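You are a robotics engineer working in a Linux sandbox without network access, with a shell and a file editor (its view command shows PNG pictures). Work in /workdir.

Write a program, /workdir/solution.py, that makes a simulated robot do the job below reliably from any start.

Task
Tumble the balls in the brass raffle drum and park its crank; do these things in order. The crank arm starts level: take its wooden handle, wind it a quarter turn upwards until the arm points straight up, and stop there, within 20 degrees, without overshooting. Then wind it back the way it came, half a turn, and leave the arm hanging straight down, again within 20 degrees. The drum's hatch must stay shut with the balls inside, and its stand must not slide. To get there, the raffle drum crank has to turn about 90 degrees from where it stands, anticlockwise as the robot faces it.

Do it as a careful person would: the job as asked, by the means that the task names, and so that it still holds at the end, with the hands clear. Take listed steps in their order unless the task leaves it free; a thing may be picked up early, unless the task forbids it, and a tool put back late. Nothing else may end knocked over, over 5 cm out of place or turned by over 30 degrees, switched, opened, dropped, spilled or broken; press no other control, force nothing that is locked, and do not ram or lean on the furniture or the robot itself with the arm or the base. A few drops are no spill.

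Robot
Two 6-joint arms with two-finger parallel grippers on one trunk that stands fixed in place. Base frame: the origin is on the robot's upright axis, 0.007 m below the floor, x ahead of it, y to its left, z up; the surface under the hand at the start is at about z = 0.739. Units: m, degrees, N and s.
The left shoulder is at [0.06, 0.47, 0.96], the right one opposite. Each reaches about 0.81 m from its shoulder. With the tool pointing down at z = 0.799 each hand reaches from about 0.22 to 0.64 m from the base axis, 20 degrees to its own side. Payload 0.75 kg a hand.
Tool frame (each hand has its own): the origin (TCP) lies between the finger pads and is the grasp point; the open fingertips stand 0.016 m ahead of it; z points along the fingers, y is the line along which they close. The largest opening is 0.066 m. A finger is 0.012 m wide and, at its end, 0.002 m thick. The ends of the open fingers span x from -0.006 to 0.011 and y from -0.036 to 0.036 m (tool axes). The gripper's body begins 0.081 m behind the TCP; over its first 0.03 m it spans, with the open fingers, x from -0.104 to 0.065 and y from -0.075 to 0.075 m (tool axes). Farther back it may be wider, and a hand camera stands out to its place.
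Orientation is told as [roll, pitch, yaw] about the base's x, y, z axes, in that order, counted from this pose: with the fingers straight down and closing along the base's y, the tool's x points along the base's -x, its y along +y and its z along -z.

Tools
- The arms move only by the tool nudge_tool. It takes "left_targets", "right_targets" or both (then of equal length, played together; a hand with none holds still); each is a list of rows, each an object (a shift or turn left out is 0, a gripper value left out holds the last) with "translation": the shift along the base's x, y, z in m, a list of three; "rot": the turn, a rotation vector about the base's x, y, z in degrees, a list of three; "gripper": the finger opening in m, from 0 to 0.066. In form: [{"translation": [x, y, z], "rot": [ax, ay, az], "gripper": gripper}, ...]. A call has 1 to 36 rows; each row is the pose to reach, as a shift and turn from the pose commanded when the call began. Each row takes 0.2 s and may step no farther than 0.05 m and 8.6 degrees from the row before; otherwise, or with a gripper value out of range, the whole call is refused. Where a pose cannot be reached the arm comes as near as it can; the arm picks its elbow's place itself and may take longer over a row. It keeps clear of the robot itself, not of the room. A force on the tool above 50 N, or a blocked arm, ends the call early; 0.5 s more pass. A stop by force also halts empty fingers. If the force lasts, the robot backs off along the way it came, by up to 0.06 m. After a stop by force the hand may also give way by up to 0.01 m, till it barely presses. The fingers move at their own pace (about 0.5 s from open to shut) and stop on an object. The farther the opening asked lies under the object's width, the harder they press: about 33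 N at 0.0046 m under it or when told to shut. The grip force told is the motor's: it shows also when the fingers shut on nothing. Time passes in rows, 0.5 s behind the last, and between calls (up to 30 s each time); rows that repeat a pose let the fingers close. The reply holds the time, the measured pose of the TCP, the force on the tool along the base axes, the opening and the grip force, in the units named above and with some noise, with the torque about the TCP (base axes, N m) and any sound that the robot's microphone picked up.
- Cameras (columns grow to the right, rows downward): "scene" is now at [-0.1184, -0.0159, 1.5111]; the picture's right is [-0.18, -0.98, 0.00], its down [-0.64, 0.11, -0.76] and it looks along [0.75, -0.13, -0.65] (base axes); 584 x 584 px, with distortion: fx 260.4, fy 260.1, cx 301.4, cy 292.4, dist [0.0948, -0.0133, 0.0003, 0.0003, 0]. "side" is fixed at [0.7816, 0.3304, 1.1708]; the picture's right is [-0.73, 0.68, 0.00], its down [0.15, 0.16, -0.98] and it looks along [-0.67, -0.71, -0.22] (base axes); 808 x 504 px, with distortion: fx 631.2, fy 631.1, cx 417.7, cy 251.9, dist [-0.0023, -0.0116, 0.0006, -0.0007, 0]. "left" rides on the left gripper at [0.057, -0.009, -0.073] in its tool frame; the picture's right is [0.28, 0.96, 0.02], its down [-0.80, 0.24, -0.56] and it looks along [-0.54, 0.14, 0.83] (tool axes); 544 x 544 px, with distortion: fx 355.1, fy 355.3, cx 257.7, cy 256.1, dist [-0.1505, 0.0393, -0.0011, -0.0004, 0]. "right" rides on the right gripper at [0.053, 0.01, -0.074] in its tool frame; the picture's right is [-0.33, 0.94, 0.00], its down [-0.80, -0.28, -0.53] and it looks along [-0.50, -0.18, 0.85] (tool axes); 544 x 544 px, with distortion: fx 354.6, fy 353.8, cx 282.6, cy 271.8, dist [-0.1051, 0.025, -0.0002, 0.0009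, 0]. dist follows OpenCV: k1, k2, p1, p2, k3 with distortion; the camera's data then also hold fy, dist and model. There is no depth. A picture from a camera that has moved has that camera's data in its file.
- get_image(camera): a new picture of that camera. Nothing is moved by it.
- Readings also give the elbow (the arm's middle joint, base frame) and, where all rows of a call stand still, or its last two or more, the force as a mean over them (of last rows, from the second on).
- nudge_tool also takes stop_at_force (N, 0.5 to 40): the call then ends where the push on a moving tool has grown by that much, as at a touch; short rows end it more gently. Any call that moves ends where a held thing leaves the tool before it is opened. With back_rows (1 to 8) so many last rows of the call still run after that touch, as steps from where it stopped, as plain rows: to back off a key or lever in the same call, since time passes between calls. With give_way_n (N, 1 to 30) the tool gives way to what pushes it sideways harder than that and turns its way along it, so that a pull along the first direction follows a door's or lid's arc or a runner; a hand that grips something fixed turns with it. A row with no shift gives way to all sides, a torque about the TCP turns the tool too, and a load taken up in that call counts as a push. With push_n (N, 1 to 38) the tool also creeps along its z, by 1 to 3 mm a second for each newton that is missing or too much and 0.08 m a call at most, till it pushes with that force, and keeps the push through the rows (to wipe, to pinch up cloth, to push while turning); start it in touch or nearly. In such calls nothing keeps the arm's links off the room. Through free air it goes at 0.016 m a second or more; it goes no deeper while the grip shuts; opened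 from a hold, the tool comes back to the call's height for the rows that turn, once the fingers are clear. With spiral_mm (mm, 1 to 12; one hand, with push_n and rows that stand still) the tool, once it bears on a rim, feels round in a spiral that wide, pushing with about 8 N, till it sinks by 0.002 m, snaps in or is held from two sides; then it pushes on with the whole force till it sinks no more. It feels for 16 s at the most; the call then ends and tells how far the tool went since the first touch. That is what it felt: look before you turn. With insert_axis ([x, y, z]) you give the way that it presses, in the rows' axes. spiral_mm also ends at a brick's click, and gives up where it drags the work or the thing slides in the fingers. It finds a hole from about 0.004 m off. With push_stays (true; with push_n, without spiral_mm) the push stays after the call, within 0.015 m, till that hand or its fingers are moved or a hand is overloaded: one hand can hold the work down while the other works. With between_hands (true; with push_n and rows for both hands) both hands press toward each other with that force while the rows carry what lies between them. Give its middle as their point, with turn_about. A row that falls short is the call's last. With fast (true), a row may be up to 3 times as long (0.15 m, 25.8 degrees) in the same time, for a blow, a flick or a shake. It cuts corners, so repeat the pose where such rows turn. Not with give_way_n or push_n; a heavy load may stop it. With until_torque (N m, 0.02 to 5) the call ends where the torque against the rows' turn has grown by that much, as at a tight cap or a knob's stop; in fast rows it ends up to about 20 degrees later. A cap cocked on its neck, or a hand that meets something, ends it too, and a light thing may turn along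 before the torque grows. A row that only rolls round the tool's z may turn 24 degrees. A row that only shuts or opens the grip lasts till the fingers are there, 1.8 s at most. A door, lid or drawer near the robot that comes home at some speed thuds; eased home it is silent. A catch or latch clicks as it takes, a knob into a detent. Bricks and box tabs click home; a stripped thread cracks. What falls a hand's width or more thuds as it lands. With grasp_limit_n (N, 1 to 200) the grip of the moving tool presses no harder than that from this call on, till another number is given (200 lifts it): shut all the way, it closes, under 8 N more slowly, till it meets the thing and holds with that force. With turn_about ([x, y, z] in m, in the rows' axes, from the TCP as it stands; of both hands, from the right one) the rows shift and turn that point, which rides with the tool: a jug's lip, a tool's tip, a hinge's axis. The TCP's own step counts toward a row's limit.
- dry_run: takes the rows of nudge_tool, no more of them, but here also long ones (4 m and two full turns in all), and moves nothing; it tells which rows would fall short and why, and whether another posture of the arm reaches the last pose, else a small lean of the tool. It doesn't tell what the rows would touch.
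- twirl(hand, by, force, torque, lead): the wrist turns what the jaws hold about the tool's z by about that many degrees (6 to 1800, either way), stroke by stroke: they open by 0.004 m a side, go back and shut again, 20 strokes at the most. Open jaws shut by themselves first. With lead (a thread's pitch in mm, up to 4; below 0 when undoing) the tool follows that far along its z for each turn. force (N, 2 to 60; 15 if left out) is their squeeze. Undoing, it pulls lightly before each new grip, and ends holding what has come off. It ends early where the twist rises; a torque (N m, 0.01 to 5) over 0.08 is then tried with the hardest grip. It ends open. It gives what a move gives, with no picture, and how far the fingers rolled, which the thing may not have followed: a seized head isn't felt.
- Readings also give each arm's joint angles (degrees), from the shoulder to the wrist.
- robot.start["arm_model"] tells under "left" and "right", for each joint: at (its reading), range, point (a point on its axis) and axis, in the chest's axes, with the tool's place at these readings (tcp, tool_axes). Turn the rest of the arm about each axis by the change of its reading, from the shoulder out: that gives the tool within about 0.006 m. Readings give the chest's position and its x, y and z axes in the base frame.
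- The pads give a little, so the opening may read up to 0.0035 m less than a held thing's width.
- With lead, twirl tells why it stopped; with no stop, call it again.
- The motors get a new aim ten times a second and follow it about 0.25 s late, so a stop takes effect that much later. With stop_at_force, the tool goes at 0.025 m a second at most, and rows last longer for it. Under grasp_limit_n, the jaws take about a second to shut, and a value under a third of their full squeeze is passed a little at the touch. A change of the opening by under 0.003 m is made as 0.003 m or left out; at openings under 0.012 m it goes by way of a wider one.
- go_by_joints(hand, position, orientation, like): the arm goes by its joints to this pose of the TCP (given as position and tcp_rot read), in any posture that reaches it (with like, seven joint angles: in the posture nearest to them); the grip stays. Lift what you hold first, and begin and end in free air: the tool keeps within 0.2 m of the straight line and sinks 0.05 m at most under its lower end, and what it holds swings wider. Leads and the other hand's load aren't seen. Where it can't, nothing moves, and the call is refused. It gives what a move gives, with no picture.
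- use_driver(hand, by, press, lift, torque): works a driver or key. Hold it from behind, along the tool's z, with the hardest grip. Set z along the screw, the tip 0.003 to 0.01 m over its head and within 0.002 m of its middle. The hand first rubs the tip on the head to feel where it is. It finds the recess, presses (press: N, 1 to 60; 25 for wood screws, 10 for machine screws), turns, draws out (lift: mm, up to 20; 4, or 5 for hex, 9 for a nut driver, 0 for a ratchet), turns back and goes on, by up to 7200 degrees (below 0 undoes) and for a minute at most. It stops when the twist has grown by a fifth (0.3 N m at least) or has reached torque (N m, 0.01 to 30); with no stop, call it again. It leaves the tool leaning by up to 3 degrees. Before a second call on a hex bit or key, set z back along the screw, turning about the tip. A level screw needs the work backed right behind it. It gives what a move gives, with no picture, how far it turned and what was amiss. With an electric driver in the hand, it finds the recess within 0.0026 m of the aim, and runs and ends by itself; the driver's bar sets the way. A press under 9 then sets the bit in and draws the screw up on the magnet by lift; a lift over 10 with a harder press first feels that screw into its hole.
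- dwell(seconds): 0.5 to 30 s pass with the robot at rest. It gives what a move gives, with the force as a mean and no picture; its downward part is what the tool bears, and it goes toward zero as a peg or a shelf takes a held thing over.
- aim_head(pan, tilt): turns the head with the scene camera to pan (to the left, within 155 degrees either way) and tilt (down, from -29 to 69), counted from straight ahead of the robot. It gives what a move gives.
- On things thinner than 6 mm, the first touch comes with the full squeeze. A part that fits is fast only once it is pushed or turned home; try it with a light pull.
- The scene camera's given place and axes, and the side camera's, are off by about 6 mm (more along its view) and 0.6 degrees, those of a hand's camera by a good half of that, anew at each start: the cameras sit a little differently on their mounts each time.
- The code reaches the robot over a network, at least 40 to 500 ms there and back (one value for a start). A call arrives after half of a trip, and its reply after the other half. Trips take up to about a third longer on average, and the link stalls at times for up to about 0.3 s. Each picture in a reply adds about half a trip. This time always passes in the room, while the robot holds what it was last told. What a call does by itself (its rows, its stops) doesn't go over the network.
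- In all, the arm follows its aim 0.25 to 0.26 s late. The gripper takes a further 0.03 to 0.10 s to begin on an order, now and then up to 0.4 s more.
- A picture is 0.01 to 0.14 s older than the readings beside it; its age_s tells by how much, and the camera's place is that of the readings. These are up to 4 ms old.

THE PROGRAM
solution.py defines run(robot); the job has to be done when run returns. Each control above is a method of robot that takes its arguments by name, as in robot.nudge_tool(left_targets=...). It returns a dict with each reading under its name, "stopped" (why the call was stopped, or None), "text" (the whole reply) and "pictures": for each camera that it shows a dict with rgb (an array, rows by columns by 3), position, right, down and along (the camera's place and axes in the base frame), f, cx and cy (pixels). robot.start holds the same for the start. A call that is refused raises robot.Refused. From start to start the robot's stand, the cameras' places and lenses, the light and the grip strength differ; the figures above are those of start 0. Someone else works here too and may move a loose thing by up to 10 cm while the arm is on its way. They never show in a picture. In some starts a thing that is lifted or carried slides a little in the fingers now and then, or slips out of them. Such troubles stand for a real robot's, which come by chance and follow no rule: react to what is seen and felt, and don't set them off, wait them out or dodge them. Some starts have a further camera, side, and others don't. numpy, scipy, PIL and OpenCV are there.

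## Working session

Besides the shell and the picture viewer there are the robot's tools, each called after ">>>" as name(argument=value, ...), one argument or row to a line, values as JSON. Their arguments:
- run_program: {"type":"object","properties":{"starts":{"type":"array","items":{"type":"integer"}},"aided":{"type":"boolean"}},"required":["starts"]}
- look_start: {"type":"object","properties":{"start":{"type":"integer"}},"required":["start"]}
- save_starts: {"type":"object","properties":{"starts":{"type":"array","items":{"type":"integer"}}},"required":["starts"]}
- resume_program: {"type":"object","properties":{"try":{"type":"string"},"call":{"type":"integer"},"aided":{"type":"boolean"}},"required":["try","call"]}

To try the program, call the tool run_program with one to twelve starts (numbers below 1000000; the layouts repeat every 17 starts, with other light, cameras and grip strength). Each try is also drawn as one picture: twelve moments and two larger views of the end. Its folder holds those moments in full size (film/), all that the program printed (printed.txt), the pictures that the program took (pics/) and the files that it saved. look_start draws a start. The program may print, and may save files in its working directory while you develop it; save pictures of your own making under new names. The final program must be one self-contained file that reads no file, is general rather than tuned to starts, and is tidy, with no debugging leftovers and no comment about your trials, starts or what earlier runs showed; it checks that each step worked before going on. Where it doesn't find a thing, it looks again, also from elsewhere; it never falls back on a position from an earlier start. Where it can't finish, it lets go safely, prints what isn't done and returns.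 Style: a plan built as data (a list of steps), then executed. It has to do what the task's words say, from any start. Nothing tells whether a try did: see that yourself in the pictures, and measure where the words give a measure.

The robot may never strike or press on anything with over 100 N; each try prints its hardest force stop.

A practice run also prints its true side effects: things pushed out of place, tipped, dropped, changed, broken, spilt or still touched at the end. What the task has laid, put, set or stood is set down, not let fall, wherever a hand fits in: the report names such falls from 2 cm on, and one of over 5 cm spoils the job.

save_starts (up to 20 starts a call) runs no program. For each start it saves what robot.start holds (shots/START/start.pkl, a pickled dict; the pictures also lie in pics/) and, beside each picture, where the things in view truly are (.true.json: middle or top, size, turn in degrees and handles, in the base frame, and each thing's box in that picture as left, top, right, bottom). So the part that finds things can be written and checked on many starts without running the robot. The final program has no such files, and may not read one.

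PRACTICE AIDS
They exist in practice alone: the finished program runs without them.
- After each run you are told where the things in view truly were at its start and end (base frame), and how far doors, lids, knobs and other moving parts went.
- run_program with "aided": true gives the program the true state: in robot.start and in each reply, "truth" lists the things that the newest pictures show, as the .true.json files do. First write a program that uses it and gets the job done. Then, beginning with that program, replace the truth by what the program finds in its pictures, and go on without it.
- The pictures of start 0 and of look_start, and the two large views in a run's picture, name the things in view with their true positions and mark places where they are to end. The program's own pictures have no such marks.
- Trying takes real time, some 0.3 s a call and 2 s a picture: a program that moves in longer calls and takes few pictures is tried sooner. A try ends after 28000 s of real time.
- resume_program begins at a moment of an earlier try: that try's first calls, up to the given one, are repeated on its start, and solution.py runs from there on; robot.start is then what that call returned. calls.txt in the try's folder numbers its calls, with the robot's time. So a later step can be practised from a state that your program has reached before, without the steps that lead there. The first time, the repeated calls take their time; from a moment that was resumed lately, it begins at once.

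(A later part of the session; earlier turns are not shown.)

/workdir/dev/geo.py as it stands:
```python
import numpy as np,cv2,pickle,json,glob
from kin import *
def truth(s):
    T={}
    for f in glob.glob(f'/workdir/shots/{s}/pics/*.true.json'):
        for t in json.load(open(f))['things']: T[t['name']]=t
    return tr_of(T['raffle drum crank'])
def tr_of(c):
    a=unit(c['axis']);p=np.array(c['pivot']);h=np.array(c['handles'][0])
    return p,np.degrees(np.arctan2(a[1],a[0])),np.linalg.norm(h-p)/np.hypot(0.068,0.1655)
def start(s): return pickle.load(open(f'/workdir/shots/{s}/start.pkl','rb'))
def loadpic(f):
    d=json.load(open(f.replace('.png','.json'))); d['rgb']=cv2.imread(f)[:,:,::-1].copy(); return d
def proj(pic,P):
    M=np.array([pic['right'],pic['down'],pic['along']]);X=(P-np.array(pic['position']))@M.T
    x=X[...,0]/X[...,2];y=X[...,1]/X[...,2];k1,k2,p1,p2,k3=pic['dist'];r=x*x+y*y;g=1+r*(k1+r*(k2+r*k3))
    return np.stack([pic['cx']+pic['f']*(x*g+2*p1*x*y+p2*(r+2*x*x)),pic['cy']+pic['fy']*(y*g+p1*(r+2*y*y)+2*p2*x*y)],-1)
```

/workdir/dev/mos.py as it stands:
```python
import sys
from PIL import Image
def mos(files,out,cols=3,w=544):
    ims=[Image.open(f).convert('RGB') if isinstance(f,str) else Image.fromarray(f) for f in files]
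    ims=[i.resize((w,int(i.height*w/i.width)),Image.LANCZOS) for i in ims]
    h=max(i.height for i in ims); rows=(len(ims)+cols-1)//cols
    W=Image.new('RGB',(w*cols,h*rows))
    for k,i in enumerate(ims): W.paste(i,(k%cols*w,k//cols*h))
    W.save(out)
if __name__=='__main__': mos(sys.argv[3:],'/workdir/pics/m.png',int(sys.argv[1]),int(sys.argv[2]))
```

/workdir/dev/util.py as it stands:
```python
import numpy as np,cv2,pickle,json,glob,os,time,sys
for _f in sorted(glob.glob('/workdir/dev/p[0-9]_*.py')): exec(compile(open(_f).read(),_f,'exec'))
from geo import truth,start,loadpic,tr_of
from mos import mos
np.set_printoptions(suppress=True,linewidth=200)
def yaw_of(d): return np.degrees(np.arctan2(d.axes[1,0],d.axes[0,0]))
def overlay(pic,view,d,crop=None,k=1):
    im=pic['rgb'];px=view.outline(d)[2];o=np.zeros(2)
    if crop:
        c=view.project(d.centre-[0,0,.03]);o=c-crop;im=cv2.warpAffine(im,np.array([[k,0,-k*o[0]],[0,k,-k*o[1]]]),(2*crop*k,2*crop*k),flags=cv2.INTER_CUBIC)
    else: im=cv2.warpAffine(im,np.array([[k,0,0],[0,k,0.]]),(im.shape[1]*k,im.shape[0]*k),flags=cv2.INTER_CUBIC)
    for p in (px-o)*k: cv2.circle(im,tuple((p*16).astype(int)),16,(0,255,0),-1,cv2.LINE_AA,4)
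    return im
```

```bash
cd /workdir/dev; cat p3_arm.py p4_hold.py p5_job.py hook.py
```

```text
# ---------------------------------------------------------------- the arms

JOINT_STIFFNESS = np.array([180.0, 160.0, 300.0, 120.0, 150.0, 100.0])   # N m per radian


class Arm:
    """One arm's kinematics and its moves, with the joints' friction made up for."""

    def __init__(self, robot, side):
        model = robot.start["arm_model"][side]
        chest = np.array(robot.start["chest position"])
        self.robot, self.side = robot, side
        self.moving = [i for i, (low, high) in enumerate(model["range"]) if high > low]
        self.home, self.limits, points, axes = (
            np.array(model[key], float)[self.moving] for key in ("at", "range", "point", "axis"))
        self.home_points = points + chest
        self.home_axes = axes / np.linalg.norm(axes, axis=1, keepdims=True)
        self.home_pose = (np.array(model["tcp"]) + chest,
                          Rotation.from_matrix(np.array(model["tool_axes"]).T).as_matrix())
        self.read(robot.start)
        self.aim, self.strain = (self.position, self.axes), np.zeros(6)
        # Command less reading of each joint, when its angle falls and when it rises.
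        self.lag = np.array([[-0.2, -2.0, -0.8, -0.2, -0.2, -0.2], [0.2, -0.2, 0.1, 0.2, 0.2, 0.2]])

    def read(self, reply):
        self.position = np.array(reply[f"{self.side}_position"])
        angles = reply[f"{self.side}_tcp_rot"]
        self.axes = Rotation.from_euler("xyz", angles, degrees=True).as_matrix() @ TOOL_DOWN
        self.joints = np.array(reply[f"{self.side}_joint angles"])[self.moving]
        self.opening = reply[f"{self.side}_width"]
        self.stopped = reply["stopped"]
        if self.stopped:
            self.aim, self.strain = (self.position, self.axes), np.zeros(6)

    def chain(self, joints):
        """The tool's place and axes, and each joint's point and axis."""
        axes, origin, points, spins = np.eye(3), np.zeros(3), [], []
        turns = turn(self.home_axes * (joints - self.home)[:, None])
        for point, spin, turned in zip(self.home_points, self.home_axes, turns):
            points.append(axes @ point + origin)
            spins.append(axes @ spin)
            origin, axes = origin + axes @ (point - turned @ point), axes @ turned
        return (axes @ self.home_pose[0] + origin, axes @ self.home_pose[1],
                np.array(points), np.array(spins))

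    def solve(self, position, axes, near):
        """Joint angles near the given ones that reach a pose, and the miss in metres."""
        joints = np.array(near, float)
        for _ in range(30):
            at, turned, points, spins = self.chain(joints)
            error = np.r_[position - at, 0.2 * np.radians(rotvec_of(axes @ turned.T))]
            if np.linalg.norm(error) < 2e-5:
                break
            rates = np.vstack([np.cross(spins, at - points).T, 0.2 * spins.T])
            step = np.degrees(np.linalg.solve(rates.T @ rates + 1e-5 * np.eye(6), rates.T @ error))
            joints += step * min(1.0, 25 / np.abs(step).max())
        return joints, np.linalg.norm(error)

    def swing(self, joints):
        """Go to a posture by the joints."""
        position, axes = self.chain(joints)[:2]
        like = np.zeros(7)
        like[self.moving] = joints
        angles = Rotation.from_matrix(axes @ TOOL_DOWN).as_euler("xyz", degrees=True)
        reply = self.robot.go_by_joints(hand=self.side, position=position.tolist(),
                                        orientation=angles.tolist(), like=like.tolist())
        self.aim = position, axes
        self.read(reply)

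    def send(self, poses, row=None, **options):
        rows = [{"translation": (position - self.aim[0]).tolist(),
                 "rot": rotvec_of(axes @ self.aim[1].T).tolist(), **(row or {})}
                for position, axes in poses]
        reply = self.robot.nudge_tool(**{f"{self.side}_targets": rows}, **options)
        self.aim = poses[-1]
        self.read(reply)

    def grip(self, opening, **options):
        self.send([self.aim] * 2, {"gripper": opening}, **options)

    def follow(self, places, axes, pushes=None):
        """Pass through places, one a row, pushing with the given forces.

        In free air, each joint's lag is learnt from where the arm comes to rest.
        """
        before = joints = self.joints
        lag = self.solve(*self.aim, joints)[0] - joints - self.strain
        rising, poses = np.zeros(6, int), []
        for place, push in zip(places, np.zeros((len(places), 3)) if pushes is None else pushes):
            last, joints = joints, self.solve(place, axes, joints)[0]
            rising = (joints > last).astype(int)
            share = np.minimum(1.0, np.abs(joints - last) / 0.15)
            lag = lag + share * (self.lag[rising, range(6)] - lag)
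            at, _, points, spins = self.chain(joints)
            self.strain = np.degrees(np.cross(spins, at - points) @ push / JOINT_STIFFNESS)
            poses.append(self.chain(joints + lag + self.strain)[:2])
        self.send(poses)
        if pushes is None and not self.stopped:
            settled = np.abs(lag - self.lag[rising, range(6)]) < 0.05
            moved = (self.joints - before) * (2 * rising - 1) > 0.25
            miss = np.clip(joints - self.joints, -1, 1)
            self.lag[rising, range(6)] += 0.7 * (moved & settled) * miss

    def glide(self, position, axes, pace=0.015):
        """Go straight to a pose that is turned much like the present one."""
        count = int(np.clip(np.ceil(np.linalg.norm(position - self.position) / pace), 1, 36))
        self.follow(np.linspace(self.position, position, count + 1)[1:], axes)

    def shift(self, position):
        """Go straight to a place roughly, without turning."""
        count = int(np.clip(np.ceil(np.linalg.norm(position - self.aim[0]) / 0.03), 1, 36))
        places = np.linspace(self.aim[0], position, count + 1)[1:]
        self.send([(place, self.aim[1]) for place in places])


# ---------------------------------------------------------------- the hold

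TOP, BOTTOM = 90.0, -90.0
HOLD_DEPTH = 0.005          # the handle crosses the fingers this far behind the TCP
TIP_GAP = 0.012             # the fingertips keep this far from the crank arm
STANDOFF = 0.14
HAND_BOX = np.array([(x, y, z) for x in (-0.104, 0.065) for y in (-0.075, 0.075)
                     for z in (-0.081, -0.111)])
HAND_BRACKET = np.array([(-0.115, y, -0.09) for y in (-0.035, 0.0, 0.035)])
PLATFORM_FRONT, PLATFORM_TOP = 0.2, 0.835


@dataclass(frozen=True)
class Hold:
    """The hand's attitude on the handle; it stays the same while the crank turns.

    The hand slants away from the axle's direction toward a bearing in the crank's
    plane, and the fingers close at right angles to both.  It comes in from the
    same bearing at the slant called way_in.
    """
    bearing: float
    slant: float
    way_in: float

    def toward(self, slant):
        return turn(AXLE * self.bearing) @ turn(UP * slant) @ AXLE

    def axes(self, drum):
        ahead, closing = -self.toward(self.slant), turn(AXLE * self.bearing) @ UP
        return drum.axes @ np.c_[np.cross(closing, ahead), closing, ahead]

    def position(self, drum, angle, rolled=0.0, standoff=0.0):
        """The TCP's place with the handle rolled so far toward the palm."""
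        slant = np.radians(self.slant)
        out = TIP_GAP + 0.016 * np.cos(slant) + 0.006 * np.sin(slant)
        root = turn(AXLE * angle) @ (HANDLE_ROOT, CRANK_RADIUS, 0.0) * drum.scale
        inward = (HOLD_DEPTH * np.sin(slant) + rolled) * self.toward(90)
        return drum.centre + drum.axes @ (
            root + out * AXLE - inward + standoff * self.toward(self.way_in))

    def rolling(self, drum, start, end):
        """How far the handle rolls toward the palm while it is wound between two angles.

        The handle is fast on its arm, so it turns between the pads.  Where it moves
        nearly along them only friction takes it along, and it rolls back against
        the motion.  The hand has to allow for that, or it drags the stand.
        """
        way = np.sign(end - start)
        angles = start + (np.arange(30) + 0.5) / 30 * (end - start) - self.bearing
        past_dead_centre = (way * angles - 45) % 180 - 45
        share = np.interp(past_dead_centre, (-40, -15, 55, 80), (0, 1, 1, 0))
        per_step = np.radians(end - start) / 30 * HANDLE_RADIUS * drum.scale
        return float((share * np.sign(np.sin(np.radians(angles))) * per_step).sum())

    def first_roll(self, drum, stops):
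        """Where to take the handle so that its rolling stays about the pads' middle."""
        course = [drum.angle, *stops]
        angles = np.concatenate([np.linspace(a, b, 10) for a, b in zip(course, course[1:])])
        rolled = np.cumsum([0.0] + [self.rolling(drum, a, b) for a, b in zip(angles, angles[1:])])
        return -(rolled.min() + rolled.max()) / 2


def shortfall(value, wanted, least):
    """A cost that is 0 down to the wanted value and grows to 10 at the least one."""
    return 10 * max(0.0, (wanted - np.min(value)) / (wanted - least)) ** 2


def choose_hold(arm, drum):
    """The handiest hold for the whole arc, and the posture from which to go in."""
    shoulder = arm.home_points[1]
    table = drum.centre[2] - AXLE_HEIGHT * drum.scale
    course = [(drum.angle, STANDOFF), (drum.angle, 0), (45, 0), (TOP, 0), (0, 0), (-45, 0),
              (BOTTOM, 0), (BOTTOM, STANDOFF / 2)]
    options = []
    for hold in (Hold(bearing, slant, share * slant) for bearing in range(5, 150, 10)
                 for slant in range(30, 71, 5) for share in (0.4, 1.0)):
        axes = hold.axes(drum)
        places = np.array([hold.position(drum, angle, 0, off) for angle, off in course])
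        wrists = places - 0.2 * axes[:, 2]
        stretch = np.linalg.norm(wrists - shoulder, axis=1)
        bracket = (places[:, None] + HAND_BRACKET @ axes.T - drum.centre) @ drum.axes / drum.scale
        drum_gap = np.maximum(bracket[..., 0] - HANDLE_ROOT,
                              np.linalg.norm(bracket[..., 1:], axis=2) - 0.105)
        platform_gap = np.maximum(wrists[:, 0] - PLATFORM_FRONT, wrists[:, 2] - PLATFORM_TOP)
        cost = (((hold.bearing - 30) / 50) ** 2 + ((hold.slant - 43) / 15) ** 2
                + 0.5 * hold.way_in / hold.slant
                + shortfall(-stretch, -0.56, -0.595) + shortfall(stretch, 0.3, 0.2)
                + shortfall(places[:, 2].min() + HAND_BOX @ axes[2] - table, 0.035, 0.015)
                + shortfall(drum_gap, 0.025, 0.005) + shortfall(platform_gap, 0.1, 0.05))
        options.append((cost, hold, axes, places))

    best = (25.0, None, None)
    for cost, hold, axes, places in sorted(options, key=lambda option: option[0]):
        if cost > best[0]:
            break
        for postures in posture_runs(arm, places, axes):
            room = np.minimum(postures - arm.limits[:, 0], arm.limits[:, 1] - postures)
            wrist_bend = postures[:, 4] * np.sign(postures[0, 4])
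            total = (cost + shortfall(room, 18, 5) + shortfall(wrist_bend, 28, 10)
                     + np.abs(postures[0] - arm.joints)[3:].sum() / 600)
            if total < best[0]:
                best = (total, hold, postures[0])
    if best[1] is None:
        raise Failure("the crank's arc is out of the arm's reach")
    return best[1:]


def posture_runs(arm, places, axes):
    """The joint angles along the places, once for each way of bending the wrist."""
    postures, joints = [], arm.home
    for place in places:
        joints, miss = arm.solve(place, axes, joints)
        if miss > 0.001:
            return []
        postures.append(joints)
    plain = np.array(postures)
    flipped = plain * (1, 1, 1, 1, -1, 1) + (0, 0, 0, 180, 0, 180)
    return [run - 360 * np.round(run.mean(axis=0) / 360) for run in (plain, flipped)]


# ---------------------------------------------------------------- the job

OPEN = 0.066
GRIP_FORCE = 3.0
STEP = 10.0
SCENE_SCORE, HAND_SCORE = 0.42, 0.35


class Job:
    def __init__(self, robot):
        self.robot = robot
        self.arm, self.other = Arm(robot, "left"), Arm(robot, "right")
        self.drum = self.seen = self.hold = self.attitude = None

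    def clear_view(self):
        for arm in (self.other, self.arm):
            arm.shift(np.r_[0.28, arm.home_points[1][1], max(1.18, arm.position[2])])

    def find_drum(self):
        picture = self.robot.get_image(camera="scene")["pictures"]["scene"]
        score, drum = search_table(View(picture))
        if score < SCENE_SCORE:
            raise Failure("the drum was not found")
        yaw = np.degrees(np.arctan2(drum.axes[1, 0], drum.axes[0, 0]))
        self.drum = self.seen = replace(drum, axes=turn(UP * yaw))

    def look(self, reach, **options):
        arm = self.arm
        picture = self.robot.get_image(camera=arm.side)["pictures"][arm.side]
        view = View(picture, finger_solids(arm.position, arm.axes, arm.opening))
        score, seen = track(view, self.seen, reach, **options)
        if score < HAND_SCORE:
            raise Failure("the hand camera lost sight of the drum")
        self.seen = seen
        centre = arm.position + self.drum.axes @ seen.axes.T @ (seen.centre - arm.position)
        self.drum = replace(seen, centre=centre, axes=self.drum.axes)

    def take_handle(self):
        arm = self.arm
        self.hold, posture = choose_hold(arm, self.drum)
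        hold = self.hold
        rolled = hold.first_roll(self.drum, [TOP, BOTTOM])
        arm.swing(posture)
        self.look(110)
        for standoff in (0.08, 0.04, 0.0, 0.0, 0.0):
            arm.glide(hold.position(self.drum, self.drum.angle, rolled, standoff), hold.axes(self.seen))
            self.look(30)
            if np.linalg.norm(hold.position(self.drum, self.drum.angle, rolled) - arm.position) < 0.002:
                break
        self.attitude = hold.axes(self.seen)
        arm.grip(0.0, grasp_limit_n=GRIP_FORCE)
        self.look(30)

    def wind(self, goal):
        arm, hold = self.arm, self.hold
        way, push = np.sign(goal - self.drum.angle), 2.0
        for _ in range(40):
            drum = self.drum
            if way * (goal - drum.angle) < 5:
                return
            step = way * min(abs(goal - drum.angle) - 2, STEP)
            here = hold.position(drum, drum.angle)
            outward = drum.axes[:, 0] * (drum.axes[:, 0] @ (here - arm.position))
            shares = np.array([0.33, 0.67, 1.0])
            angles = drum.angle + shares * step
            places = [arm.position - here + 0.3 * share * outward
                      + hold.position(drum, angle, hold.rolling(drum, drum.angle, angle))
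                      for share, angle in zip(shares, angles)]
            pushes = [way * push * drum.axes @ turn(AXLE * angle) @ UP for angle in angles]
            arm.follow(places, self.attitude, pushes)
            self.look(30, angles=(0, step / 2, step, 1.5 * step), angle_spread=8)
            behind = way * (drum.angle + step - self.drum.angle)
            push = np.clip(push + np.clip(0.25 * behind, -1.5, 1.5), 0, 9)
            if arm.opening < 0.012:
                raise Failure("the handle slipped out")

    def let_go(self):
        self.arm.grip(OPEN, grasp_limit_n=200)
        self.look(30)
        self.arm.glide(self.hold.position(self.drum, self.drum.angle, 0, 0.09), self.attitude)
        self.look(30)


def run(robot):
    job = Job(robot)
    job.clear_view()
    job.find_drum()
    job.take_handle()
    job.wind(TOP)
    job.wind(BOTTOM)
    job.let_go()


_run=run; _track=track
def run(robot):
    import pickle,traceback
    LOG=[]; last={}
    class W:
        start=robot.start; Refused=robot.Refused
        def __getattr__(s,n):
            def f(**k):
                r=getattr(robot,n)(**k)
                LOG.append(dict(kind=n,args=k,reply=r))
                return r
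            return f
    def track(view,guess,*a,**k):
        o=_track(view,guess,*a,**k)
        LOG.append(dict(kind='track',guess=vars(guess),a=a,k=k,score=o[0],fit=vars(o[1])))
        return o
    globals()['track']=track
    _f=Arm.follow
    def follow(s,places,axes,*a,**k):
        _f(s,places,axes,*a,**k); LOG.append(dict(kind='follow',want=places[-1],axes=axes,got=s.position,lag=s.lag.copy(),aim=s.aim,push=np.linalg.norm(a[0][-1]) if a else 0))
    Arm.follow=follow
    _c=choose_hold
    def ch(arm,drum,*a,**k):
        o=_c(arm,drum,*a,**k); LOG.append(dict(kind='hold',hold=vars(o[0]),drum=vars(drum)));return o
    globals()['choose_hold']=ch
    try: _run(W())
    except Exception: traceback.print_exc(limit=-2)
    pickle.dump((robot.start,LOG),open('log.pkl','wb'))
```

```bash
cd /workdir/dev; cat an.py t_track.py; ls ../runs ../runs/*
```

```text
from util import *
def load(d): return pickle.load(open(d+'/log.pkl','rb'))
def frames(d):
    st,L=load(d);r=st;hold=None;fo=None
    for e in L:
        if e['kind']=='hold': hold=Hold(**e['hold'])
        if e['kind']=='follow': fo=e
        if 'reply' in e and 'left_position' in e['reply']: r=e['reply']
        if e['kind']=='get_image': im=e['reply']
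        if e['kind']=='track':
            c=[t for t in im.get('truth',[]) if 'crank' in t['name']]
            R=Rotation.from_euler('xyz',r['left_tcp_rot'],degrees=True).as_matrix()@TOOL_DOWN
            yield dict(e,pic=list(im['pictures'].values())[0],r=r,p=np.array(r['left_position']),R=R,c=c[0] if c else None,hold=hold,fo=fo);fo=None
def view_of(f): return View(f['pic'],finger_solids(f['p'],f['R'],f['r']['left_width']))
if __name__=='__main__':
    F=list(frames(sys.argv[1]));print(F[0]['hold']);p0=None;o=[]
    I=lambda v:'%-15s'%str(np.round(np.asarray(v)*1000).astype(int))
    for i,f in enumerate(F):
        d=Drum(**f['fit']);h=f['hold'];B=d.axes@turn(AXLE*h.bearing)
        s='%2d t%3d sc%.2f a%5.1f'%(i,f['r']['t'],f['score'],d.angle)
        if f['c']:
            p,yaw,k=tr_of(f['c']);hub=p+turn(UP*yaw)[:,0]*0
            if p0 is None: p0,y0=hub,yaw
            s+=' T%5.1f slide%s%4.1f rot%-13s'%((f['c']['now']+90)%360-180,I((hub-p0)[:2])[:9],yaw-y0,rotvec_of(d.axes@turn(-UP*yaw)).round().astype(int))
        s+=' udn'+I((h.position(d,d.angle)-f['p'])@B)+'w%.1f'%(f['r']['left_width']*1000)
        if f['fo']: s+=' miss'+I((f['fo']['got']-f['fo']['want'])@d.axes)+'F%.1f g%.0f'%(f['fo'].get('push',0),f['r']['left_gripper_force'])
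        print(s,(f['r']['stopped'] or '')[29:60])
    idx=[int(x) for x in sys.argv[2:]] or np.unique(np.linspace(0,len(F)-1,8).astype(int))
    mos([overlay(F[i]['pic'],view_of(F[i]),Drum(**F[i]['fit'])) for i in idx],'/workdir/pics/m.png',4,440)
from an import *
from multiprocessing import Pool
cv2.setNumThreads(1)
def f(d):
    rng=np.random.default_rng(0);o=[];g=None;t=time.time()
    for i,f in enumerate(frames(d)):
        if not f['c']: continue
        ang=(f['c']['now']+90)%360-180
        g=replace(Drum(**f['guess']),angle=ang+(rng.uniform(-8,8) if i else 0))
        sc,g=track(view_of(f),g,110 if i==0 else 30,15);o.append((sc,g.angle-ang))
    o=np.array(o);print(d,'score min %.2f med %.2f'%(o[:,0].min(),np.median(o[:,0])),'angle err',o[:,1].min().round(1),o[:,1].max().round(1),'at',np.abs(o[:,1]).argmax(),'%.2fs'%((time.time()-t)/len(o)),flush=True)
with Pool(2) as P: P.map(f,sys.argv[1:],1)
../runs:
002_start4
003_start4
004_start11
004_start4
006_start4
007_start11
007_start13
007_start2
007_start4

../runs/002_start4:
calls.txt
film
film.png
pics
printed.txt
solution.py

../runs/003_start4:
calls.txt
film
film.png
pics
printed.txt
solution.py

../runs/004_start11:
calls.txt
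film
film.png
log.pkl
pics
printed.txt
solution.py

../runs/004_start4:
calls.txt
film
film.png
log.pkl
pics
printed.txt
solution.py

../runs/006_start4:
calls.txt
film
film.png
log.pkl
pics
printed.txt
solution.py

../runs/007_start11:
calls.txt
film
film.png
log.pkl
pics
printed.txt
solution.py

../runs/007_start13:
calls.txt
film
film.png
log.pkl
pics
printed.txt
solution.py

../runs/007_start2:
calls.txt
film
film.png
log.pkl
pics
printed.txt
solution.py

../runs/007_start4:
calls.txt
film
film.png
log.pkl
pics
printed.txt
solution.py
```

```bash
cd /workdir/dev; export OMP_NUM_THREADS=1; cat util.py; nproc; python an.py ../runs/007_start13 4 8 10 12 14 16 20 26; python an.py ../runs/007_start11 >/tmp/o11.txt; cat /tmp/o11.txt; python an.py ../runs/007_start13 4 8 10 12 14 16 20 26 >/dev/null
```

```text
import numpy as np,cv2,pickle,json,glob,os,time,sys
for _f in sorted(glob.glob('/workdir/dev/p[0-9]_*.py')): exec(compile(open(_f).read(),_f,'exec'))
from geo import truth,start,loadpic,tr_of
from mos import mos
np.set_printoptions(suppress=True,linewidth=200)
def yaw_of(d): return np.degrees(np.arctan2(d.axes[1,0],d.axes[0,0]))
def overlay(pic,view,d,crop=None,k=1):
    im=pic['rgb'];px=view.outline(d)[2];o=np.zeros(2)
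    if crop:
        c=view.project(d.centre-[0,0,.03]);o=c-crop;im=cv2.warpAffine(im,np.array([[k,0,-k*o[0]],[0,k,-k*o[1]]]),(2*crop*k,2*crop*k),flags=cv2.INTER_CUBIC)
    else: im=cv2.warpAffine(im,np.array([[k,0,0],[0,k,0.]]),(im.shape[1]*k,im.shape[0]*k),flags=cv2.INTER_CUBIC)
    for p in (px-o)*k: cv2.circle(im,tuple((p*16).astype(int)),16,(0,255,0),-1,cv2.LINE_AA,4)
    return im
1
Hold(bearing=5, slant=60, way_in=60.0)
 0 t 11 sc0.68 a -1.1 T -0.3 slide[0 0]     0.0 rot[ 3  2 -1]    udn[ -74 -109    3]w66.0 
 1 t 14 sc0.68 a  0.2 T -0.3 slide[0 0]     0.0 rot[ 2  1 -1]    udn[-36 -67   3]  w66.0 miss[-1  1 -6]     F0.0 g0 
 2 t 16 sc0.67 a -0.9 T -0.3 slide[0 0]     0.0 rot[ 3  1 -1]    udn[-19 -31  -1]  w66.0 miss[ 0 -1  1]     F0.0 g0 
 3 t 18 sc0.62 a  0.2 T -0.3 slide[0 0]     0.0 rot[ 2  1 -1]    udn[1 2 0]        w66.0 miss[ 0  0 -1]     F0.0 g0 
 4 t 23 sc0.67 a  0.9 T  0.7 slide[0 0]     0.0 rot[ 3  1 -1]    udn[1 3 3]        w19.4 
 5 t 25 sc0.71 a  5.1 T  4.6 slide[0 0]     0.0 rot[ 2  1 -1]    udn[0 4 3]        w19.4 miss[-1  0 -7]     F2.0 g2 
 6 t 28 sc0.74 a 10.4 T  9.6 slide[0 0]     0.0 rot[ 2  0 -1]    udn[0 5 3]        w19.2 miss[ 0  0 -6]     F3.5 g4 
 7 t 30 sc0.74 a 18.9 T 17.6 slide[1 0]     0.0 rot[ 2  0 -1]    udn[0 6 3]        w19.0 miss[ 0  0 -2]     F4.6 g4 
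 8 t 32 sc0.73 a 27.1 T 26.0 slide[1 0]     0.0 rot[ 2  0 -1]    udn[0 6 3]        w19.0 miss[ 0  0 -2]     F5.0 g3 
 9 t 34 sc0.72 a 38.5 T 37.2 slide[1 0]     0.0 rot[ 2  0 -1]    udn[0 6 3]        w19.0 miss[0 0 2]        F5.4 g3 
10 t 36 sc0.71 a 50.0 T 48.3 slide[1 0]     0.0 rot[ 2  0 -1]    udn[1 4 4]        w19.2 miss[0 1 1]        F5.1 g4 
11 t 38 sc0.69 a 60.1 T 58.4 slide[1 0]     0.0 rot[ 2  0 -1]    udn[1 4 3]        w19.4 miss[0 0 1]        F4.7 g4 
12 t 41 sc0.64 a 68.8 T 67.3 slide[1 0]     0.0 rot[ 2  0 -1]    udn[0 5 3]        w19.2 miss[ 0  1 -1]     F4.7 g4 
13 t 43 sc0.65 a 79.3 T 76.6 slide[1 0]     0.0 rot[ 3 -1 -1]    udn[0 7 3]        w18.7 miss[0 0 0]        F5.0 g3 
14 t 45 sc0.70 a 87.5 T 85.3 slide[1 0]     0.0 rot[ 3 -1 -1]    udn[1 9 3]        w18.5 miss[0 0 0]        F4.9 g2 
15 t 47 sc0.67 a 78.1 T 75.3 slide[1 0]     0.0 rot[ 3 -1 -1]    udn[1 7 3]        w18.7 miss[ 0  0 -1]     F2.0 g3 
16 t 49 sc0.65 a 67.6 T 65.9 slide[1 0]     0.0 rot[ 2 -1 -1]    udn[0 5 3]        w19.2 miss[ 0 -1  0]     F2.1 g4 
17 t 51 sc0.68 a 57.6 T 55.5 slide[1 0]     0.0 rot[ 2 -1 -1]    udn[1 3 3]        w19.4 miss[ 0  0 -1]     F2.0 g4 
18 t 54 sc0.74 a 46.9 T 45.1 slide[1 0]     0.0 rot[ 2  0 -1]    udn[0 1 3]        w19.7 miss[ 0  1 -1]     F2.0 g4 
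19 t 57 sc0.72 a 36.0 T 34.7 slide[1 0]     0.0 rot[ 2  0 -1]    udn[1 0 3]        w20.2 miss[-1  0 -1]     F1.8 g4 
20 t 59 sc0.73 a 27.9 T 26.5 slide[1 0]     0.0 rot[ 2  0 -1]    udn[ 0 -2  3]     w20.4 miss[ 0 -1  2]     F1.6 g4 
21 t 62 sc0.69 a 17.7 T 16.6 slide[1 0]     0.0 rot[ 2  0 -1]    udn[ 0 -3  3]     w20.6 miss[0 0 0]        F2.1 g3 
22 t 64 sc0.67 a  4.5 T  4.2 slide[1 0]     0.0 rot[ 2  1 -1]    udn[ 0 -3  3]     w20.6 miss[ 0  0 -3]     F2.0 g4 
23 t 66 sc0.69 a -7.3 T -7.4 slide[1 0]     0.0 rot[ 2  1 -1]    udn[ 0 -3  3]     w20.9 miss[ 0  0 -2]     F1.2 g4 
24 t 68 sc0.68 a-15.8 T-16.7 slide[1 0]     0.0 rot[ 2  0 -1]    udn[ 0 -2  3]     w20.4 miss[ 0 -1  1]     F0.8 g3 
25 t 70 sc0.68 a-25.5 T-26.6 slide[1 0]     0.0 rot[ 2  0 -1]    udn[ 0 -1  3]     w20.4 miss[0 0 0]        F1.2 g3 
26 t 73 sc0.67 a-34.6 T-35.8 slide[1 0]     0.0 rot[ 2  0 -2]    udn[-1  0  3]     w20.2 miss[ 0 -1  1]     F1.3 g2 
27 t 75 sc0.65 a-45.1 T-45.8 slide[1 0]     0.0 rot[ 2  0 -2]    udn[0 0 3]        w19.9 miss[ 0 -1  0]     F1.5 g2 
28 t 77 sc0.67 a-53.9 T-54.9 slide[1 0]     0.0 rot[ 2  0 -2]    udn[-1  1  3]     w19.7 miss[0 0 0]        F1.4 g2 
29 t 79 sc0.72 a-65.2 T-65.3 slide[1 0]     0.0 rot[ 2  0 -1]    udn[0 2 3]        w19.7 miss[0 0 0]        F1.7 g2 
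30 t 82 sc0.70 a-74.7 T-74.8 slide[1 0]     0.0 rot[ 2  0 -1]    udn[0 4 3]        w19.2 miss[0 0 0]        F1.3 g4 
31 t 84 sc0.70 a-83.8 T-84.0 slide[1 0]     0.0 rot[ 2  0 -1]    udn[0 6 3]        w19.0 miss[0 1 0]        F1.5 g3 
32 t 86 sc0.72 a-87.5 T-87.6 slide[1 0]     0.0 rot[ 2  0 -1]    udn[0 7 3]        w18.7 miss[0 1 0]        F1.7 g3 
33 t 88 sc0.65 a-87.7 T-87.7 slide[1 0]     0.0 rot[ 2  0 -1]    udn[2 9 5]        w66.0 
34 t 91 sc0.65 a-87.3 T-87.7 slide[1 0]     0.0 rot[ 2  1 -2]    udn[-46 -78   8]  w66.0 miss[ 0  0 -8]     F0.0 g0 
Hold(bearing=5, slant=50, way_in=20.0)
 0 t 11 sc0.67 a -0.5 T -0.2 slide[0 0]     0.0 rot[1 0 2]       udn[-121  -39  -10]w66.1 
 1 t 13 sc0.66 a -0.2 T -0.2 slide[0 0]     0.0 rot[1 0 2]       udn[-73 -28   1]  w66.1 miss[-1  2 -2]     F0.0 g0 
 2 t 14 sc0.65 a  0.0 T -0.2 slide[0 0]     0.0 rot[1 0 4]       udn[-42 -11   1]  w66.1 miss[ 0 -2 -1]     F0.0 g0 
 3 t 16 sc0.65 a -0.5 T -0.2 slide[0 0]     0.0 rot[2 0 2]       udn[ 8 -1 -2]     w66.1 miss[0 1 1]        F0.0 g0 
 4 t 17 sc0.67 a -0.3 T -0.2 slide[0 0]     0.0 rot[2 0 2]       udn[-1  3  1]     w66.1 miss[ 1 -1  0]     F0.0 g0 
 5 t 21 sc0.68 a -1.2 T -1.4 slide[0 0]     0.0 rot[1 0 2]       udn[0 2 0]        w20.9 
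 6 t 22 sc0.66 a  2.8 T  2.8 slide[0 0]     0.0 rot[1 0 2]       udn[0 3 0]        w20.6 miss[ 0  0 -8]     F2.0 g2 
 7 t 24 sc0.65 a  9.2 T  9.3 slide[0 0]     0.0 rot[1 0 2]       udn[0 5 0]        w20.3 miss[ 0 -1 -4]     F3.5 g3 
 8 t 26 sc0.71 a 18.7 T 18.2 slide[0 0]     0.0 rot[ 1 -1  2]    udn[-1  6  0]     w20.0 miss[ 0  0 -1]     F4.4 g2 
 9 t 27 sc0.56 a 28.9 T 28.6 slide[0 0]     0.0 rot[ 1 -1  3]    udn[-2  6 -2]     w20.0 miss[ 0 -1  1]     F4.5 g1 
10 t 29 sc0.67 a 41.8 T 40.2 slide[0 0]     0.0 rot[ 1 -1  2]    udn[0 5 0]        w20.0 miss[1 0 2]        F4.5 g2 
11 t 30 sc0.68 a 52.5 T 51.1 slide[0 0]     0.0 rot[ 1 -1  2]    udn[0 5 0]        w20.3 miss[1 0 1]        F3.8 g4 
12 t 32 sc0.71 a 62.3 T 60.5 slide[0 0]     0.0 rot[ 1 -2  2]    udn[ 0  5 -1]     w20.0 miss[1 0 0]        F3.6 g2 
13 t 33 sc0.57 a 71.6 T 69.7 slide[0 0]     0.0 rot[ 1 -2  2]    udn[1 8 0]        w19.7 miss[1 0 0]        F3.6 g0 
14 t 35 sc0.66 a 80.4 T 78.0 slide[0 0]     0.0 rot[ 1 -3  2]    udn[-1 12  1]     w19.1 miss[1 0 0]        F3.8 g4  the held thing left the tool; 
15 t 37 sc0.62 a 90.5 T 88.0 slide[0 0]     0.0 rot[ 1 -3  1]    udn[ 0 10  0]     w19.4 miss[0 0 2]        F4.1 g4 
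16 t 38 sc0.59 a 78.6 T 76.6 slide[0 0]     0.0 rot[ 1 -2  2]    udn[ 0 11  0]     w19.1 miss[ 0 -1 -2]     F2.0 g4 
17 t 39 sc0.65 a 68.1 T 66.0 slide[0 0]     0.0 rot[ 1 -2  2]    udn[ 0 11  0]     w19.4 miss[ 0 -1 -1]     F1.5 g4 
18 t 41 sc0.64 a 57.2 T 55.6 slide[0 0]     0.0 rot[ 1 -1  2]    udn[ 0 10  0]     w19.1 miss[ 0 -1 -1]     F1.4 g4 
19 t 42 sc0.62 a 48.1 T 46.8 slide[0 0]     0.0 rot[ 1 -1  2]    udn[0 9 0]        w19.7 miss[ 0 -1  0]     F1.2 g6 
20 t 44 sc0.57 a 39.0 T 38.4 slide[-1  1]   0.6 rot[ 1 -1  3]    udn[-3  7 -2]     w19.7 miss[0 0 1]        F1.4 g4 
21 t 46 sc0.65 a 30.5 T 30.3 slide[-1  1]   0.6 rot[1 0 3]       udn[-4  5 -1]     w20.0 miss[1 0 2]        F1.6 g4 
22 t 47 sc0.64 a 22.8 T 22.2 slide[-2  2]   0.6 rot[ 1 -1  3]    udn[-4  3  0]     w20.3 miss[1 0 2]        F2.0 g4 
23 t 49 sc0.66 a 17.7 T 17.2 slide[-2  2]   1.1 rot[ 1 -1  1]    udn[0 4 0]        w20.6 miss[1 0 6]        F2.6 g4 
24 t 51 sc0.68 a 10.9 T 11.1 slide[-3  3]   1.1 rot[1 0 2]       udn[0 2 0]        w20.9 miss[0 2 5]        F3.8 g5 
25 t 52 sc0.66 a  6.9 T  7.0 slide[-4  3]   1.1 rot[1 0 2]       udn[-1  2 -1]     w21.2 miss[1 2 7]        F4.6 g5 
26 t 54 sc0.65 a  2.0 T  2.0 slide[-5  4]   1.7 rot[2 0 2]       udn[0 1 0]        w21.2 miss[1 3 6]        F6.1 g6 
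27 t 56 sc0.68 a -3.0 T -3.0 slide[-5  4]   1.7 rot[2 0 2]       udn[-1  2  0]     w21.2 miss[1 0 6]        F7.4 g3 
28 t 57 sc0.64 a-11.2 T-11.1 slide[-5  4]   1.7 rot[2 0 2]       udn[-1  1 -1]     w21.5 miss[1 1 2]        F8.6 g5 
29 t 59 sc0.68 a-17.6 T-17.5 slide[-5  4]   1.7 rot[2 0 2]       udn[-2  1 -1]     w21.5 miss[1 1 4]        F9.0 g3 
30 t 60 sc0.71 a-23.4 T-23.5 slide[-5  4]   1.7 rot[1 0 2]       udn[-2  1  0]     w21.5 miss[1 2 5]        F9.0 g4 
31 t 62 sc0.68 a-29.9 T-30.5 slide[-5  4]   1.7 rot[ 1 -1  2]    udn[-3  1  0]     w21.2 miss[1 1 3]        F9.0 g3 
32 t 63 sc0.66 a-35.7 T-36.5 slide[-5  4]   1.7 rot[ 1 -1  2]    udn[-3  2  0]     w21.2 miss[2 3 4]        F9.0 g3 
33 t 65 sc0.68 a-41.6 T-42.5 slide[-5  4]   1.7 rot[ 1 -1  2]    udn[-3  2  0]     w21.2 miss[1 3 4]        F9.0 g3 
34 t 66 sc0.67 a-47.9 T-48.6 slide[-5  4]   1.7 rot[ 1 -1  2]    udn[-3  3  0]     w20.6 miss[2 2 3]        F9.0 g1 
35 t 68 sc0.63 a-52.7 T-53.3 slide[-5  4]   1.7 rot[ 1 -1  2]    udn[-7  8  0]     w19.7 miss[5 2 4]        F9.0 g3  the held thing left the tool; 
36 t 69 sc0.63 a-62.5 T-63.1 slide[-5  4]   1.7 rot[ 1 -1  2]    udn[-7  9 -1]     w19.4 miss[ 3 -1  0]     F9.0 g2 
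37 t 71 sc0.59 a-73.8 T-73.8 slide[-5  4]   1.7 rot[ 1 -1  2]    udn[-6 12  0]     w19.4 miss[ 3 -2  0]     F9.0 g2 
38 t 72 sc0.61 a-86.0 T-85.5 slide[-5  4]   1.7 rot[1 0 1]       udn[-7 14 -1]     w19.7 miss[ 3 -3  0]     F8.7 g3 
39 t 74 sc0.64 a-86.0 T-85.6 slide[-5  4]   1.7 rot[1 0 1]       udn[-12  18  -5]  w66.1 
40 t 76 sc0.67 a-86.0 T-85.6 slide[-5  4]   1.7 rot[1 0 2]       udn[-89 -24  -7]  w66.1 miss[ 0 -2  7]     F0.0 g0 
```

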